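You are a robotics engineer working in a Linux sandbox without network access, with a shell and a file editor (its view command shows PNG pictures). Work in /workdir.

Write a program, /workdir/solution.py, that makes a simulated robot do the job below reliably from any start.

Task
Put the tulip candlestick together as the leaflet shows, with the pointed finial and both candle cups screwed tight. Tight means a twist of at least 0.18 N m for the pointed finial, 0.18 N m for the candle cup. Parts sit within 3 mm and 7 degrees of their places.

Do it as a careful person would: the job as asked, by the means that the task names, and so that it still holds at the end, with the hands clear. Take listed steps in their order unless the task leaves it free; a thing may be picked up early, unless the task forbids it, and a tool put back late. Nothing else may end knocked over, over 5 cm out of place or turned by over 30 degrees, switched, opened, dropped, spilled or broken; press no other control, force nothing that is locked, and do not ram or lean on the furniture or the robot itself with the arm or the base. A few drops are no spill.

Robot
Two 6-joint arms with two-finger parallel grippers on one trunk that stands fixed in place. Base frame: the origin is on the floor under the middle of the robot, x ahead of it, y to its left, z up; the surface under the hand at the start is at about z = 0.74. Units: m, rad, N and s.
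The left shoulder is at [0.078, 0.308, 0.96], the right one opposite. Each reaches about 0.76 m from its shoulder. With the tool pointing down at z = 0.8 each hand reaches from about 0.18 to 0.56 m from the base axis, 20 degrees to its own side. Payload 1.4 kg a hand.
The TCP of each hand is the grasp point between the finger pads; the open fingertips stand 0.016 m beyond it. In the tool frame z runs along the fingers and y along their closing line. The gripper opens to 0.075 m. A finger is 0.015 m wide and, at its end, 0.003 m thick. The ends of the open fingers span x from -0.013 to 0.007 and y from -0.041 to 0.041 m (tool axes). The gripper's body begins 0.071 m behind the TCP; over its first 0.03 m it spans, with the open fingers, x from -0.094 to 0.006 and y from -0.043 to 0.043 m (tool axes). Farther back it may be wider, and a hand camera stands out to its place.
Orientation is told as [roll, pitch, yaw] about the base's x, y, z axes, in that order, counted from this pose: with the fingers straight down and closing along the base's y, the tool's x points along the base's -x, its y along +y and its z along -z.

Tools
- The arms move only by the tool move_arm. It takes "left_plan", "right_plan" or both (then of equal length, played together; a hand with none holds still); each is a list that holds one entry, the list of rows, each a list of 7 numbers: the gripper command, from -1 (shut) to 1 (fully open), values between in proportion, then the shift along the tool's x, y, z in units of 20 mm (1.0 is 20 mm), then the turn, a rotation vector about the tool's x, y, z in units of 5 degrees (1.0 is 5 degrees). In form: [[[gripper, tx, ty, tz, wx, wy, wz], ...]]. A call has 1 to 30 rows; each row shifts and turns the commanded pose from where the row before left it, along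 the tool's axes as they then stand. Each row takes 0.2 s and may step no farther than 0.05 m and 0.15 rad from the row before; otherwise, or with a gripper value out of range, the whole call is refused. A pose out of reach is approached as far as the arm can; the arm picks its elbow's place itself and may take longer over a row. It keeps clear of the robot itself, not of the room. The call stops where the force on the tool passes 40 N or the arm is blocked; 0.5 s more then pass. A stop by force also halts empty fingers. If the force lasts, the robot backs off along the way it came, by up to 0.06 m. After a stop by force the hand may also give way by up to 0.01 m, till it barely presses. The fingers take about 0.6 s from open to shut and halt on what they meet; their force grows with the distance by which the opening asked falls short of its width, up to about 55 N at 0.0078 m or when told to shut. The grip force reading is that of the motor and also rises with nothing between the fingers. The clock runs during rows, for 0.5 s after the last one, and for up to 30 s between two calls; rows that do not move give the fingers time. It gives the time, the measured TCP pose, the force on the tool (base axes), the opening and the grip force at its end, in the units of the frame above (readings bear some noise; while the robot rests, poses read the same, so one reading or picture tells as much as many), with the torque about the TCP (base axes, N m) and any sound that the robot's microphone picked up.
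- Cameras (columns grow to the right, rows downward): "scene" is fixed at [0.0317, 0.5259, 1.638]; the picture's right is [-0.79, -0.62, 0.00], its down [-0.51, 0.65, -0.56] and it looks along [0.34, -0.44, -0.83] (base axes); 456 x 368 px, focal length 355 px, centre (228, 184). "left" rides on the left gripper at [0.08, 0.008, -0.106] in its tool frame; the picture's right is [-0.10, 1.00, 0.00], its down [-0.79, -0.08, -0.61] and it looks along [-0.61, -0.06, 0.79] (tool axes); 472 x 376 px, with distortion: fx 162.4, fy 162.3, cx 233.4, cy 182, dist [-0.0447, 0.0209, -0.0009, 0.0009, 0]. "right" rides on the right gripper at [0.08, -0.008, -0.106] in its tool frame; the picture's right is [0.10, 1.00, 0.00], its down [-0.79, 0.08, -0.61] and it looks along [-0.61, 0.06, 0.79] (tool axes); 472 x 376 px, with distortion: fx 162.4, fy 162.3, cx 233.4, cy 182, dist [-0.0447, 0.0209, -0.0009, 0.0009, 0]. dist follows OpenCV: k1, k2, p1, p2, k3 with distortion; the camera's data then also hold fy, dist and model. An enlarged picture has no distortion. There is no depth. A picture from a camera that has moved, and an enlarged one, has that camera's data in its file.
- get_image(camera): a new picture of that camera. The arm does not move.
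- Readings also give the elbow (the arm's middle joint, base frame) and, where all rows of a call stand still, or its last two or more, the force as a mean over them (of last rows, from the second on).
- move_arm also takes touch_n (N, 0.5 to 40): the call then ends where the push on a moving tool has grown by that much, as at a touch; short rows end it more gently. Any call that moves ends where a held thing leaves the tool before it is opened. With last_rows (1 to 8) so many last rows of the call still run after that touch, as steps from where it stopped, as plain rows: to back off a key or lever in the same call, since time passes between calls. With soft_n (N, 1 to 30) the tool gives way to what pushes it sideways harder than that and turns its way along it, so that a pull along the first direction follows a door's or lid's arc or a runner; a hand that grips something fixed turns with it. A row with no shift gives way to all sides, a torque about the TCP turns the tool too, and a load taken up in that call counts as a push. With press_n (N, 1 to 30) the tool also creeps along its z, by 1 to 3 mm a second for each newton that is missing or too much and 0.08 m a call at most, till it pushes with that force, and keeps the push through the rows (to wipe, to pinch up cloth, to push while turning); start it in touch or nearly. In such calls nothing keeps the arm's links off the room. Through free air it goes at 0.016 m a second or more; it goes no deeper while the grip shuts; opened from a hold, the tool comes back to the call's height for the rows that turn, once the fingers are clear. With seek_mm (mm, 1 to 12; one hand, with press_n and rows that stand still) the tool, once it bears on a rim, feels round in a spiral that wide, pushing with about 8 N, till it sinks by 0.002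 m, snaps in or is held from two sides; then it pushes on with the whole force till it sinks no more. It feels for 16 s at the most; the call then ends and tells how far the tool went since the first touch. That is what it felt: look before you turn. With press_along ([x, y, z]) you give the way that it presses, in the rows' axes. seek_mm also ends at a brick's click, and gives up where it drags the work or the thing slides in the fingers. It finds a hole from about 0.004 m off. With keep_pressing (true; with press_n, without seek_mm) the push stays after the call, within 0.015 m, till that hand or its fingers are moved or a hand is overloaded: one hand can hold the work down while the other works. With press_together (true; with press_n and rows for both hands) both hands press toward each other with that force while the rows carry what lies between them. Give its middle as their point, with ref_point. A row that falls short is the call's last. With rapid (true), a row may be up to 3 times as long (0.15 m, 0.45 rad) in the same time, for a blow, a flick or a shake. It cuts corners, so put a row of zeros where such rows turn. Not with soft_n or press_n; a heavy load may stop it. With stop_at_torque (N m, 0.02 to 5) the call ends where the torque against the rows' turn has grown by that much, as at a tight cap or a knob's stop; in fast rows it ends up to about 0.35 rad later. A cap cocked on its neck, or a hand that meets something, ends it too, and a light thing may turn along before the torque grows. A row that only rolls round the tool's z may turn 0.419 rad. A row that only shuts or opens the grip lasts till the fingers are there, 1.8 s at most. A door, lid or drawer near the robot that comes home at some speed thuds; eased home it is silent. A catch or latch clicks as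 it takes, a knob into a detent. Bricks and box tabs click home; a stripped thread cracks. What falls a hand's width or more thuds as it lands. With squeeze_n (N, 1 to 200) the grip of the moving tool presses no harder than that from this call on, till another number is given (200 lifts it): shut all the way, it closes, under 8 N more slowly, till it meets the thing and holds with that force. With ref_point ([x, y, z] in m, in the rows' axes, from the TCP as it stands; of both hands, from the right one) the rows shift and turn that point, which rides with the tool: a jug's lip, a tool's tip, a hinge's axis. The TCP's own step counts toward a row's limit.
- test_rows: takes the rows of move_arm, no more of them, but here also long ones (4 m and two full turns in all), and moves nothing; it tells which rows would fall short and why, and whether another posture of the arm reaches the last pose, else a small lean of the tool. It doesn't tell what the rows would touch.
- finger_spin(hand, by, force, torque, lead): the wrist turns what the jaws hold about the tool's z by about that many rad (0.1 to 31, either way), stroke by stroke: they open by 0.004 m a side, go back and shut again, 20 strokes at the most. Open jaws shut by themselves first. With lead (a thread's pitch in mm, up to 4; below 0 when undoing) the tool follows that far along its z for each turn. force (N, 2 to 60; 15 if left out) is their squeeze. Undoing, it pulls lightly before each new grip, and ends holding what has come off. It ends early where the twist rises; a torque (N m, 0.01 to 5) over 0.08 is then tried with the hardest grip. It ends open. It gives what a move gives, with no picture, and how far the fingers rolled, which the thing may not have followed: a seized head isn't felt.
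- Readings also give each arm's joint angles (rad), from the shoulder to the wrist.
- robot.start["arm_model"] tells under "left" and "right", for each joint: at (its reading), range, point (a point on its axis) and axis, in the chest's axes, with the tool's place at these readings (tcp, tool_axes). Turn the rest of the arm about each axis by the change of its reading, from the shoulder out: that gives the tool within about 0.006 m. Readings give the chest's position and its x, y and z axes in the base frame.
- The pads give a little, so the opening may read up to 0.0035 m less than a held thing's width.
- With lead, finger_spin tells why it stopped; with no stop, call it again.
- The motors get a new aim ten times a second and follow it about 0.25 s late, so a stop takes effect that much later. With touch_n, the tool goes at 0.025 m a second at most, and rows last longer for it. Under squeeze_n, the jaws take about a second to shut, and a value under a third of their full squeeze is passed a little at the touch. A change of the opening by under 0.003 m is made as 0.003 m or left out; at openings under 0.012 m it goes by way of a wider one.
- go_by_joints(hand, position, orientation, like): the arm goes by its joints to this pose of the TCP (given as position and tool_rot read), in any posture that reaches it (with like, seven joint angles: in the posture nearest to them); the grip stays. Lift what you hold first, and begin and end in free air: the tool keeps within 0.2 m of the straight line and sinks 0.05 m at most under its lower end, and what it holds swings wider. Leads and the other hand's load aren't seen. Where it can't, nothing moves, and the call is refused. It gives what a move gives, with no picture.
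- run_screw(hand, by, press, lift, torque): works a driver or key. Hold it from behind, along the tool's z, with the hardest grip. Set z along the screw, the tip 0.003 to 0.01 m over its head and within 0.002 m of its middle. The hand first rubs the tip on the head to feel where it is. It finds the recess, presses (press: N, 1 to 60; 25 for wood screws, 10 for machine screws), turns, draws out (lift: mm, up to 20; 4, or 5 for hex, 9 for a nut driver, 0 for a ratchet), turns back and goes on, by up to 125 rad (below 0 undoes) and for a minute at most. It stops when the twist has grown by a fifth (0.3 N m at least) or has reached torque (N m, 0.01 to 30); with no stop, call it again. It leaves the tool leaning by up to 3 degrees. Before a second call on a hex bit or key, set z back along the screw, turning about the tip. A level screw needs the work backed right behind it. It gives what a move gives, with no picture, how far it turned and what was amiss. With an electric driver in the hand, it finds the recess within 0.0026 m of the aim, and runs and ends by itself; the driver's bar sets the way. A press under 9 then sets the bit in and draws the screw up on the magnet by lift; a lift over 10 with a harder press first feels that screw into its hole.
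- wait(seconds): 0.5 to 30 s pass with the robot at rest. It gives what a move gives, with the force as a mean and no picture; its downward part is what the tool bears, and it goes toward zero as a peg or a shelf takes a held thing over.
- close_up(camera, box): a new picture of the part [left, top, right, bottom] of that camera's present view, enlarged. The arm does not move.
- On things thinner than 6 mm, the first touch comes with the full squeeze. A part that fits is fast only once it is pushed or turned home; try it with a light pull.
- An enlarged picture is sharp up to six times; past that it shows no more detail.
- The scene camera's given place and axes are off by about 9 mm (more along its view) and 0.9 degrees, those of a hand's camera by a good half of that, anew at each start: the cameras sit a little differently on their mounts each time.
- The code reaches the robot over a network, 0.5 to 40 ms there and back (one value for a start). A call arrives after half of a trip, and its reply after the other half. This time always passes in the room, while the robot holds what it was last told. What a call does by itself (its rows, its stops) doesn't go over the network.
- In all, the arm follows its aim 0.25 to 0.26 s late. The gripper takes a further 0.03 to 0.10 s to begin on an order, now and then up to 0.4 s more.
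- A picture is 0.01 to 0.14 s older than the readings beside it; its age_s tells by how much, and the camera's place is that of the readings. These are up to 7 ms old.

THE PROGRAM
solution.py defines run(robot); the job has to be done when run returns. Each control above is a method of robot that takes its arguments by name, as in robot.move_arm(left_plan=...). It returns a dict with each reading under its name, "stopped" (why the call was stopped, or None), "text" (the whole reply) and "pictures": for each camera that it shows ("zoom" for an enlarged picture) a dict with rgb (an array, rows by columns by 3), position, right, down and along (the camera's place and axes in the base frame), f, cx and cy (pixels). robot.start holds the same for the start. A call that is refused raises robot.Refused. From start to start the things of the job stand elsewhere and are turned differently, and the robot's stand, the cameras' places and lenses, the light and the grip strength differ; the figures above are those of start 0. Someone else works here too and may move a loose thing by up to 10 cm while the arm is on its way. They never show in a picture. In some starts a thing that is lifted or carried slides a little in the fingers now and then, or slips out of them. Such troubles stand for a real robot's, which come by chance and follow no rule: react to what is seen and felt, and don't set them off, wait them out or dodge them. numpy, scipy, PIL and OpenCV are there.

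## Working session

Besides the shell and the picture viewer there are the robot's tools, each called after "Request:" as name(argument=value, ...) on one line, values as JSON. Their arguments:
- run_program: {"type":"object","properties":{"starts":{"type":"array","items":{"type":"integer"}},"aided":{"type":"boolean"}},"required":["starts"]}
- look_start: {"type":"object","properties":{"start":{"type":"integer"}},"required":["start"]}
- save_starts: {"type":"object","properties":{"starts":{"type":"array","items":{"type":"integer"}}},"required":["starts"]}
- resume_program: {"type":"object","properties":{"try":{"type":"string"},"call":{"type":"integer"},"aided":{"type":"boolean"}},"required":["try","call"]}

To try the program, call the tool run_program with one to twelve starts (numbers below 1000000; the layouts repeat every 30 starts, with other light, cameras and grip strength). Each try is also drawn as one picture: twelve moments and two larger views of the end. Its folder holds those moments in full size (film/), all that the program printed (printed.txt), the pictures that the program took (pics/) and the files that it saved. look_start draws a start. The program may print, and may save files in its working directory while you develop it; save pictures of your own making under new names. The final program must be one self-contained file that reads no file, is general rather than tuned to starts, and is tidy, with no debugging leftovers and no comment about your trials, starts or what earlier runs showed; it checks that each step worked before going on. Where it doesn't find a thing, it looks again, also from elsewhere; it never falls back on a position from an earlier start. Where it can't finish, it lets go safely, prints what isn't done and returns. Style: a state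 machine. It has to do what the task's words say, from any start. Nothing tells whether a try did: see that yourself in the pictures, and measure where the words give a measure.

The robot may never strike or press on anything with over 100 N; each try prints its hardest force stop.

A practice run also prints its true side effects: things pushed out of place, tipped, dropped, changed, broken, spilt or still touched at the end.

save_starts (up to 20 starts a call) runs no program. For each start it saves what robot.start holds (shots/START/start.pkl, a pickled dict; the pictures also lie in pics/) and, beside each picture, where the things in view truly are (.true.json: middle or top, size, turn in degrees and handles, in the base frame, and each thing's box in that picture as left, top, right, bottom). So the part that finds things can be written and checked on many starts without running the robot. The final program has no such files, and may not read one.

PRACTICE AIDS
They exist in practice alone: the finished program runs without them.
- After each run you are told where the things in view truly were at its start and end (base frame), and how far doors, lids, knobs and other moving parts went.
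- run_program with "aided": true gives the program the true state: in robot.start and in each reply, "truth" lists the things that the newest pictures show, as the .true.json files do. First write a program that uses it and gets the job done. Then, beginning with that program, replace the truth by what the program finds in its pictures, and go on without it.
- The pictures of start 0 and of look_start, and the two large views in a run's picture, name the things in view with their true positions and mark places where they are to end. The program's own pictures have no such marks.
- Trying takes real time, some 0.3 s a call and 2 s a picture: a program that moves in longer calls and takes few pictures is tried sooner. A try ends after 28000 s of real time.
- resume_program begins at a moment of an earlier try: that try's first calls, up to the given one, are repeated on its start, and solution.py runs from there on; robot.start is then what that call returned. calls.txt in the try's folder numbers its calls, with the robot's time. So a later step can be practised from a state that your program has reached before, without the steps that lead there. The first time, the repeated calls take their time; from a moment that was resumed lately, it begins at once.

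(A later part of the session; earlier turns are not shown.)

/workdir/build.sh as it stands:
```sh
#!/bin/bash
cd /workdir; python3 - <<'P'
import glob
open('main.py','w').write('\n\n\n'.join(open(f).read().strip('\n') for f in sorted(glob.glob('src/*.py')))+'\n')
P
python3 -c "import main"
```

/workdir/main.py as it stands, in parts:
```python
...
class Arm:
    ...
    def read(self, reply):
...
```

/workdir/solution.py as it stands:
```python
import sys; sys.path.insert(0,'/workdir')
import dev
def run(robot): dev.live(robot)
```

```bash
cd /workdir; cat src/f_shop.py
```

```text
# ---------------------------------------------------------------- what is where, and how to handle it

SWINGS = np.array([0, 20, -20, 40, -40, 65, -65, 90, -90, 115, -115]) * DEG


class Workshop:
    """Knows the foot, what is built on it, the loose parts and the steps that are left."""

    def __init__(self, robot):
        self.robot = robot
        self.arms = [Arm(robot, side) for side in ('left', 'right')]
        self.worker = self.arms[0]
        self.foot = self.origin = None
        self.bare = self.rims = np.zeros((0, 3))
        self.loose, self.built, self.steps = [], [], list(STEPS)
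        # What went wrong in the present step, so that a new attempt differs from the ones before.
        self.setbacks, self.bad_grasps, self.duds = 0, [], Shape()

    @property
    def step(self):
        return self.steps[0]

    @property
    def watcher(self):
        return self.other(self.worker)

    @property
    def crossed(self):
        """Whether the cross-arm is on. Till then only the small key tells the candlestick's direction."""
        return any(step.kind is ARM for step in self.built)

    def other(self, arm):
        return self.arms[arm is self.arms[0]]

    def by_distance(self, T):
        return sorted(self.arms, key=lambda arm: arm.distance(T[:3, 3]))

    def missing(self, kind):
        return sum(step.kind is kind for step in self.steps) - sum(thing.kind is kind for thing in self.loose)

    def stick(self, *without):
        """The shape of what is built, in the foot's frame."""
        return sum((step.solids() for step in self.built if step not in without), STEM + KEY)

    def solids(self, *without):
        things = [thing.solids() for thing in self.loose if thing not in without]
        return sum(things, Shape() if self.foot is None or FOOT in without else self.stick(*without).placed(self.foot))

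    def scenery(self, arm, *without):
        other, solids = self.other(arm), self.solids(*without)
        return Scenery(apply(other.T, other.bulk()), self.rims, *[solids.skin()] if solids else [])

    # -------- places to look from

    def park(self, arm):
        T = pose(arm.shoulder * [1, 1, 0] + [0.25, 0, 1.0], hand_axes(0, 20 * DEG))
        if apart(arm.T, T)[0] > 0.03:
            arm.travel(T, self.scenery(arm))

    def overlook(self, arm, yaw, reach, pitch):
        """Takes the hand high over the table. Tells whether there is room for it there."""
        T = pose(arm.shoulder * [1, 1, 0] + reach * towards(yaw) + UP, hand_axes(yaw, pitch * DEG))
        scenery = self.scenery(arm)
        if not arm.reaches(T) or scenery.room(apply(T, arm.bulk())) < 35 * MM:
            return False
        arm.travel(T, scenery)
        return True

    def peer(self, arm, point, swing, slope):
        """Takes the arm to where it sees `point` from about these angles (degrees). Tells whether there is room."""
        scenery, bulk = self.scenery(arm), arm.bulk()
        for distance, share, more in itertools.product((0.3, 0.34, 0.38), (1, 0.6), (0, -8, 8)):
            T = arm.aimed(point, arm.bearing(point) + share * swing * DEG, (slope + more) * DEG, distance)
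            if T[2, 3] > 0.89 and arm.reaches(T) and scenery.room(apply(T, bulk)) > 45 * MM:
                arm.travel(T, scenery)
                return True
        return False

    def watch(self, arm, point, busy=(), nearest=0.25):
        """Takes the arm to where it sees `point` from the side, well away from the other hand's `busy` points."""
        scenery, work, bulk = self.scenery(arm), Scenery(*busy).tree, arm.bulk()
        swings = *np.roll((0, 15, -15, 30, -30), -self.setbacks), 45, -45
        enough, most, best = (60 + 10 * min(self.setbacks, 3)) * MM, 30 * MM, None
        for distance, slope, swing in itertools.product(nearest + 0.03 * np.arange(6), (22, 30, 38, 48), swings):
            T = arm.aimed(point, arm.bearing(point) + swing * DEG, slope * DEG, distance)
            space = work.query(apply(T, bulk), distance_upper_bound=enough)[0].min()
            if space > most and scenery.room(apply(T, bulk)) > 30 * MM and arm.reaches(T):
                most, best = space, T
            if most > enough:
                break
        if best is None:
            raise Setback(f'the {arm.side} hand has no place to watch from')
        arm.travel(best, scenery)

    # -------- seeing the foot and the loose parts

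    def sight_foot(self, arm, guess=None):
        """The foot as an arm that may be badly calibrated sees it: a view and the foot's pose, or None."""
        view, column = arm.look(), sum((step.solids() for step in self.built if step.kind.round and not step.x), STEM)
        spots = SPOTS[np.abs(SPOTS[:, 1]) < 0.25] if guess is None else spots_near(guess, 0.16)
        for T in likely_poses(view, FOOT, spots, 3):
            ray = T[:3, 3] - view.T[:3, 3]
            close = arm.enlarge(view, FOOT.box(T, 15 * MM))
            starts = [pose(share * ray) @ T for share in np.arange(-0.15, 0.16, 0.05)]
            body = best_fit(column, starts, (15, 15, 4), close, 30 * MM)
            if fit([body], [close], passes=FINE).support > 0.25:
                close = arm.enlarge(close, apply(body.T, [[0, 0, 0.06], [0, 0, 0.135]]))
                if fit([body], [close], passes=FINE).support > (0.33 if self.built else 0.4):
                    return close, body.T
        return None

    def forget_moved(self, arm, view, things):
        """Forgets those of the things that the view shows to have left their places. Tells whether there were any."""
        count = len(self.loose)
        for thing in list(things):
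            kind, screens = thing.kind, self.solids(thing)
            match, shown = view.colour_match(thing.solids(), kind.colour)
            if shown > 0.9 and match < 0.2 and screens.hides(apply(thing.T, kind.core), view.T[:3, 3]).mean() < 0.3:
                if examine(arm.enlarge(view, kind.box(thing.T, 15 * MM)), kind, thing.T, 15 * MM, screens).score < 0.27:
                    self.loose.remove(thing)
        return len(self.loose) < count

    def survey(self, arm, kinds, fallen=False, propped=False):
        """Looks at the table for missing parts of the given kinds, which may have fallen over or lean on something."""
        view = arm.look()
        self.bare = thinned(np.vstack([bare_spots(view), self.bare]), 5 * MM)
        self.rims = thinned(np.vstack([rim_spots(view), self.rims]), 5 * MM)
        self.forget_moved(arm, view, [thing for thing in self.loose if arm.distance(thing.middle) < 0.55])
        known, spots, found, closes = self.solids(), spots_near(arm.shoulder, 0.66), [], []
        for kind in filter(self.missing, kinds):
            tilts = ANY_TILT if propped else (0, *kind.rests * fallen)
            for T in likely_poses(view, kind, spots, self.missing(kind) + 2 + fallen, known + self.duds, tilts):
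                middle = apply(T, kind.middle)
                close = next((taken for at, size, taken in closes
                              if np.linalg.norm(at - middle) + kind.size < size + 8 * MM), None)
                if close is None:
                    close = arm.enlarge(view, kind.box(T, 20 * MM))
                    closes.append((middle, kind.size, close))
                found.append((examine(close, kind, T, (18 if fallen else 12) * MM, known, tilts * fallen), kind))
        for body, kind in sorted(found, key=lambda pair: -pair[0].score):
            shared = (Scenery(self.solids().skin()).tree.query(body.solids().skin())[0] < 5 * MM).mean()
            if body.score > 0.42 and self.missing(kind) and shared < 0.12:
                self.loose.append(Thing(kind, body.T, unproven=fallen))

    def dismiss(self, thing, reason):
        """Forgets a thing. If it may have been a false find, the next search passes over its place."""
        self.loose = [other for other in self.loose if other is not thing]
        if thing.unproven:
            self.duds += thing.solids()
        raise Setback(f'the {thing.kind.name} is {reason}')

    def refine(self, arm, thing, reach, doubt=False):
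        """Measures a resting thing again from close by; in `doubt`, tries every other tilt too. Returns the view."""
        kind, screens = thing.kind, self.solids(thing, thing.kind)
        view = arm.look(kind.box(thing.T, reach))
        body = examine(view, kind, thing.T, reach, screens)
        if doubt and (self.bad_grasps or body.score < 0.36):
            rival = examine(view, kind, thing.T, reach, screens, ANY_TILT)
            if rival.score > max(0.48, body.score + 0.12):
                thing.T = rival.T
                raise Setback(f'the {kind.name} lies otherwise than it seemed')
        if body.score < 0.36:
            self.dismiss(thing, 'not where it was')
        thing.T, thing.unproven = body.T, False
        return view

    # -------- taking and putting down

    def approaches(self, arm, thing, aside):
        """The hand's yaws and pitches (in degrees) for taking the thing as it rests, the handiest first."""
        kind, ahead, tilt = thing.kind, arm.bearing(thing.middle), thing.tilt
        if not kind.round:
            along = ahead + wrap(heading(thing.T[:3, 0]) - ahead, np.pi)
            return itertools.product((along, along + np.pi), kind.pitches if tilt < 45 else (0, 12, 24, -12))
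        if tilt < 15 or tilt > 165:
            return itertools.product(ahead + aside + SWINGS[:9], kind.pitches if tilt < 15 else (44, 36, -34))
        down = heading(-thing.T[:3, 2])
        if thing.endwise:
            return itertools.product((down + np.pi / 2, down - np.pi / 2), (12, 0, 25, -12, 40, -25))
        pitches = sorted((46, 41, 35, 28, 15, 0, -15, -30), key=lambda pitch: abs(tilt - pitch))
        return [way for pitch in pitches for way in ((down + np.pi, -pitch), (down, pitch))]

    def grasp_for(self, arm, thing, cost, aside=0.0):
        """The best pose from which the arm can take the thing, and its risk plus the `cost` of what follows."""
        kind = thing.kind
        point, width = thing.grip()
        point = apply(thing.T, point) + (0, 1.5, -1.5)[self.setbacks % 3] * MM * UP
        scenery, bulk = self.scenery(arm, thing, kind), (arm.hand(thing.opening()) + CAMERA).skin()
        corners = thing.solids().corners()
        floors = corners[:, 2].min() + 2 * MM + 0.04 * (-bulk[:, 2]).clip(0)  # more room farther back on the hand
        best = np.inf, None
        for yaw, pitch in self.approaches(arm, thing, aside):
            T = backed(pose(point, hand_axes(yaw, pitch * DEG)), kind.grip_depth * MM)
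            rise = max(0, (floors - apply(T, bulk)[:, 2]).max())
            T = lifted(T, rise)
            way = [T, backed(T, kind.standoff / 2), backed(T, kind.standoff)]
            risk = 0.7 * max(0, 7 - min(scenery.gap(apply(via, bulk)) for via in way) / MM)
            risk += 3 * in_fingers(apply(inv(T), corners), width + 5 * MM)
            risk += sum(2 for bad in self.bad_grasps if np.less(apart(bad, T), (20 * MM, 14 * DEG)).all())
            way += [lifted(T, 0.04), pose(0.012 * towards(arm.bearing(point))) @ T]
            if rise < 5 * MM and risk < best[0] and arm.reaches(*way):
                risk += 0.4 * max(0, 70 - scenery.tree.query(arm.links(T))[0].min() / MM)
                best = min(best, (risk + cost(arm, T), T), key=lambda option: option[0])
            if best[0] == 0:
                break
        return best

    def take(self, arm, thing, cost, aside=0.0):
        """Closes the hand on a resting thing. Returns the hand's pose."""
        kind = thing.kind

        def planned():
            T = self.grasp_for(arm, thing, cost, aside)[1]
            if T is None:
                self.dismiss(thing, 'out of reach')
            return T

        point, width = thing.grip()
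        arm.opening = thing.opening()
        first = planned()
        arm.travel(backed(first, kind.standoff), self.scenery(arm))
        view = self.refine(arm, thing, 22 * MM, doubt=self.setbacks > 0 and kind is not FOOT)
        neighbours = [other for other in self.loose if other is not thing and apart(other.T, thing.T)[0] < 0.16]
        if self.forget_moved(arm, view, neighbours):
            raise Setback(f'a part next to the {kind.name} has been moved')
        grasp = planned()
        if apart(grasp, first)[1] > 15 * DEG:
            arm.travel(backed(grasp, kind.standoff), self.scenery(arm))
        self.bad_grasps.append(grasp)
        arm.glide(backed(grasp, 25 * MM))
        for back in (9 * MM, 0):
            arm.creep(backed(grasp, back), grasp[:3, 2])
            before = apply(thing.T, point)
            self.refine(arm, thing, 8 * MM)
            grasp = pose(apply(thing.T, point) - before) @ grasp
        arm.settle(grasp, 2 * MM)
        if arm.pressing and apart(arm.T, grasp)[0] > 4 * MM:
            raise Setback(f'something keeps the hand from the {kind.name}')
        arm.close_on(kind)
        if abs(arm.gap - width) > 5 * MM:
            raise Setback(f'the fingers did not close on the {kind.name}')
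        self.bad_grasps.pop()
        self.origin, held = thing.T, inv(arm.T) @ thing.T
        arm.load = Thing(kind, pose(-apply(held, point) * [0, 1, 0]) @ held, endwise=thing.endwise)
        return grasp

    def lift_clear(self, arm):
        """Lifts the load straight up, off the table or off the candlestick."""
        aside, up, _ = self.offset(arm.T @ arm.load.T)
        height = max(40, (self.step.kind.clear + 20 - up) * (aside < 30)) * MM
        arm.glide_first([lifted(arm.true(arm.goal), share * height) for share in (1, 0.7, 0.4)], 10 * MM)

    def free_spots(self, arm, scenery):
        """Bare spots within the arm's reach, the roomiest and handiest first."""
        spots = thinned(self.bare[np.hypot(*(self.bare - arm.shoulder).T[:2]) < 0.48], 0.015)
        rooms = scenery.tree.query(spots + 15 * MM * UP)[0]
        merits = [min(room, 0.1) - abs(arm.distance(spot) - 0.33) / 3 - 0.03 * abs(arm.bearing(spot))
                  for spot, room in zip(spots, rooms)]
        return thinned(spots[[i for i in np.argsort(merits)[::-1] if rooms[i] > 40 * MM]], 0.04)[:30]

    def rest_for(self, arm, held):
        """The hand's pose for putting a held part down as nearly upright as may be, and the part's tilt; or None."""
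        kind, scenery = held.kind, self.scenery(arm)
        bulk, bare = (arm.hand(kind.width * MM + 12 * MM) + CAMERA).skin(), cKDTree(self.bare[:, :2])
        spots, lean, hull = self.free_spots(arm, scenery), 180 - tilt_of(held.T) / DEG, kind.shape.skin()[::3]

        def clear(T, back):
            return scenery.gap(apply(T, bulk)) > 10 * MM and arm.reaches(T, lifted(T, 0.035), backed(T, back))

        for tilt in (0, kind.rights / 2, kind.rights) * (not held.endwise) + (*kind.rests, lean):
            for spot, swing in itertools.product(spots, SWINGS):
                axes = hand_axes(arm.bearing(spot) + swing)
                axes = turn(unit(np.cross(axes @ held.T[:3, 2], UP)) * (lean - tilt) * DEG) @ axes
                rest = kind.resting(axes @ held.T[:3, :3], spot)
                T, points = rest @ inv(held.T), apply(rest, hull)
                if apply(T, bulk)[:, 2].min() < spot[2] - 1 * MM:
                    break
                if bare.query(points[:, :2])[0].max() < 40 * MM and scenery.gap(points) > 20 * MM and clear(T, 0.04):
                    again = pose(apply(rest, kind.middle), hand_axes(heading(-rest[:3, 2]), 41 * DEG))
                    if tilt <= kind.rights or tilt == lean or clear(again, kind.standoff + 0.01):
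                        return T, tilt
        return None

    # -------- a part and its seat

    def hand_over(self, height, spin, held):
        """The hand's pose that brings a part, held in the pose `held`, to `height` mm over its seat."""
        return self.foot @ self.step.over(height) @ upright([0, 0, 0], spin) @ inv(held)

    def spin_for(self, arm, held, headroom=25):
        """How to turn a part, held in the pose `held`, so that the arm can seat it in plain view; or None."""
        kind, seat = self.step.kind, self.foot @ self.step.seat
        if -held[2, 2] < np.cos(48 * DEG):
            return None
        ahead = wrap(arm.bearing(seat[:3, 3]) + np.pi / 2 - heading((seat @ inv(held))[:3, 1]))
        spins = ahead + SWINGS if kind.round else [np.round(ahead / np.pi) * np.pi]
        scenery, bulk = Scenery(self.solids().skin()), (arm.hand(kind.width * MM + 15 * MM) + CAMERA).skin()
        best, most, watched_from = None, 0, -towards(self.other(arm).bearing(seat[:3, 3]))
        for spin in spins:
            way = [self.hand_over(up, spin, held) for up in (-3, kind.clear + headroom)]
            room = min(15 * MM, *[scenery.room(apply(T, bulk[bulk[:, 2] < -20 * MM])) for T in way])
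            if room > most + 3 * MM and -way[0][:3, 2] @ watched_from < 0.35 and arm.reaches(*way):
                best, most = spin, room
        return best

    def find_in_hand(self, arm, view):
        """The load as the hand's own camera sees it, allowing for it to have slid or swivelled between the fingers."""
        hand, T = arm.T, arm.T @ arm.load.T
        fits = []
        for drop in (0, 14 * MM, 28 * MM):
            starts = [moved(T, np.append(-drop * UP, angle * DEG * hand[:3, 1]), hand[:3, 3])
                      for angle in range(-32, 33, 8)]
            fits.append(best_fit(arm.load.kind.shape, starts, (3, 3, 3, 2), view, 16 * MM, arm.hand().placed(hand)))
            if fits[-1].support > 0.45:
                break
        return max(fits, key=lambda body: body.support)

    def measure(self, T, spread, held=False):
        """Fits the step's part, expected at T, and the candlestick to what both hands see."""
        arm, kind, seat = self.worker, self.step.kind, self.step.seat
        spread = *spread, FIXED if kind.round else 3
        part = Body(kind.shape, T, *spread)
        stick = Body(self.stick(), self.foot, 3, 1.5, 0.3, 1.5 if self.crossed else FIXED)
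        points = np.vstack([kind.box(T, 8 * MM), apply(self.foot @ seat, [0, 0, max(kind.entry - 35, -14) * MM])])
        views = [arm.look(points), self.watcher.look(points).loosen(2.5, 2.5, 0.4, 0.4)]
        hand = arm.hand().placed(arm.T)
        if not held:
            fit([stick], views, hand + part.solids())
            part.T = stick.T @ inv(self.foot) @ T
        fit([part, stick], views, hand, COARSE if held else FINE)
        if held:
            slid = self.find_in_hand(arm, views[0]).loosen(*spread)
            if np.abs(kind.box(slid.T) - kind.box(part.T)).max() > 3 * MM:
                if fit([slid], views, hand + stick.solids()).support > part.support + 0.03:
                    part = fit([slid, stick], views, hand, FINE)
        if stick.support < 0.3:
            raise Setback('the candlestick is not where it was')
        level = upright([0, 0, 0], heading(stick.T[:3, 0]))
        self.foot = pose((stick.T @ seat)[:3, 3] - (level @ seat)[:3, 3]) @ level
        return part

    def located(self, T, spread, held=False):
        """The pose of the step's part, which has to be near T."""
        part = self.measure(T, spread, held)
        if part.support < 0.3:
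            raise Setback(f'the {self.step.kind.name} is not where it was')
        return part.T

    def offset(self, T):
        """How a pose of the step's part lies to its seat: sideways and up in mm, and its lean."""
        local = inv(self.foot @ self.step.seat) @ T
        return np.hypot(*local[:2, 3]) / MM, local[2, 3] / MM, tilt_of(local)

    def seated(self, T):
        aside, up, lean = self.offset(T)
        square = self.step.kind.round or abs(wrap(heading(T[:3, 0]) - heading(self.foot[:3, 0]), np.pi)) < 10 * DEG
        return aside < 2.5 and up < self.step.kind.thread + 2 and lean < 6 * DEG and square

    def measure_load(self):
        arm = self.worker
        T = self.located(arm.T @ arm.load.T, (2.5, 2.5, 2), held=True)
        arm.load.T = inv(arm.T) @ T
        return self.offset(T)

    def height_over_seat(self, guess):
        return self.offset(self.located(self.foot @ self.step.over(guess), (0.7, 1.5, 1)))[1]

    def find_over_seat(self):
        """The pose of the step's part if it sits in its seat or is caught over it, else None."""
        step, kind = self.step, self.step.kind
        view = self.worker.look(np.vstack([kind.box(self.foot @ step.over(up), 12 * MM) for up in (0, kind.clear)]))
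        starts = [self.foot @ step.over(height) @ upright([0, 0, 0], yaw * DEG)
                  for height in np.linspace(0, kind.clear, 4) for yaw in range(0, 1 if kind.round else 180, 6)]
        part = best_fit(kind.shape, starts, (3, 4, 5, 4), view, 8 * MM, self.solids())
        part = self.measure(part.T, (3, 3, 4))
        aside, up, _ = self.offset(part.T)
        return part.T if part.support > 0.35 and up > -2.5 and aside < 20 else None


class Spanner:
    """The working hand as it screws the step's part on from above. The part stands `up` mm over its seat."""

    def __init__(self, shop, up):
        self.shop, self.arm, self.kind, self.up = shop, shop.worker, shop.step.kind, up
        self.ahead = self.arm.bearing((shop.foot @ shop.step.seat)[:3, 3])
        self.opening, self.height = (self.kind.width + 20) * MM, self.kind.grip_z + self.kind.grip_depth

    def hand(self, angle, rise=0):
        over = self.shop.foot @ self.shop.step.over(self.up + self.height + rise)
        return pose(over[:3, 3], hand_axes(self.ahead + angle))

    def half_stroke(self):
        """How far the hand can roll either way."""
        for half in np.array([102, 90, 75, 60, 45]) * DEG:
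            if self.arm.reaches(*[self.hand(share * half, rise) for share in (-1.05, 0, 1.05) for rise in (-12, 35)]):
                return half
        raise Setback(f'the {self.kind.name} is out of reach for screwing')

    def swept(self, half):
        bulk = self.arm.bulk(self.opening)
        return [apply(self.hand(angle, rise), bulk) for angle in np.linspace(-half, half, 9) for rise in (0, 30)]

    def roll(self, end, stride, rise=0, **options):
        start = wrap(heading(self.arm.true(self.arm.goal)[:3, 1]) - np.pi / 2 - self.ahead)
        angles = np.linspace(start, end, int(abs(end - start) / stride) + 2)[1:]
        return self.arm.sweep([self.hand(angle, rise) for angle in angles], **options)

    def grip(self, angle, squeeze):
        """Closes on the part, higher or lower if the fingers meet it at another width."""
        self.roll(angle, 0.33)
        for _ in range(3):
            self.arm.settle(self.hand(angle), 2 * MM)
            self.arm.fingers_to(0, squeeze)
            excess = self.arm.gap / MM - self.kind.width
            if abs(excess) < 3:
                return
            self.arm.fingers_to(self.opening)
            self.height += 2.1 * np.sign(excess)
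        raise Setback(f'the fingers did not close on the {self.kind.name}')

    def stroke(self, start, end, stride, rise, torque):
        """Grips, rolls and lets go. Tells whether the part turned all the way with less than that torque."""
        self.grip(start, 28)
        free = self.roll(end, stride, rise, stop_at_torque=torque)
        self.arm.fingers_to(self.opening)
        return free

    def tighten(self):
        """Turns on in small steps with the hardest grip. Tells whether the part came to bear the twist asked."""
        self.grip(0, 200)
        twists = [0]
        while min(twists[-2:]) < TIGHT and len(twists) < 19:
            self.roll(-1.5 * DEG * len(twists), 1)
            twists.append(self.arm.moment[2])
        self.arm.fingers_to(self.opening)  # at once: any turn back would slacken the part
        return min(twists[-2:]) >= TIGHT
```

```bash
cd /workdir; ./build.sh; cp main.py solution.py; cp main.py tmp/solution_v5.py; python3 -m pyflakes solution.py 2>&1 | head; python3 -c "import ast;ast.parse(open('solution.py').read())"; grep -n "open(\|pickle\|truth" solution.py
```

```text
python3.13: No module named pyflakes
```

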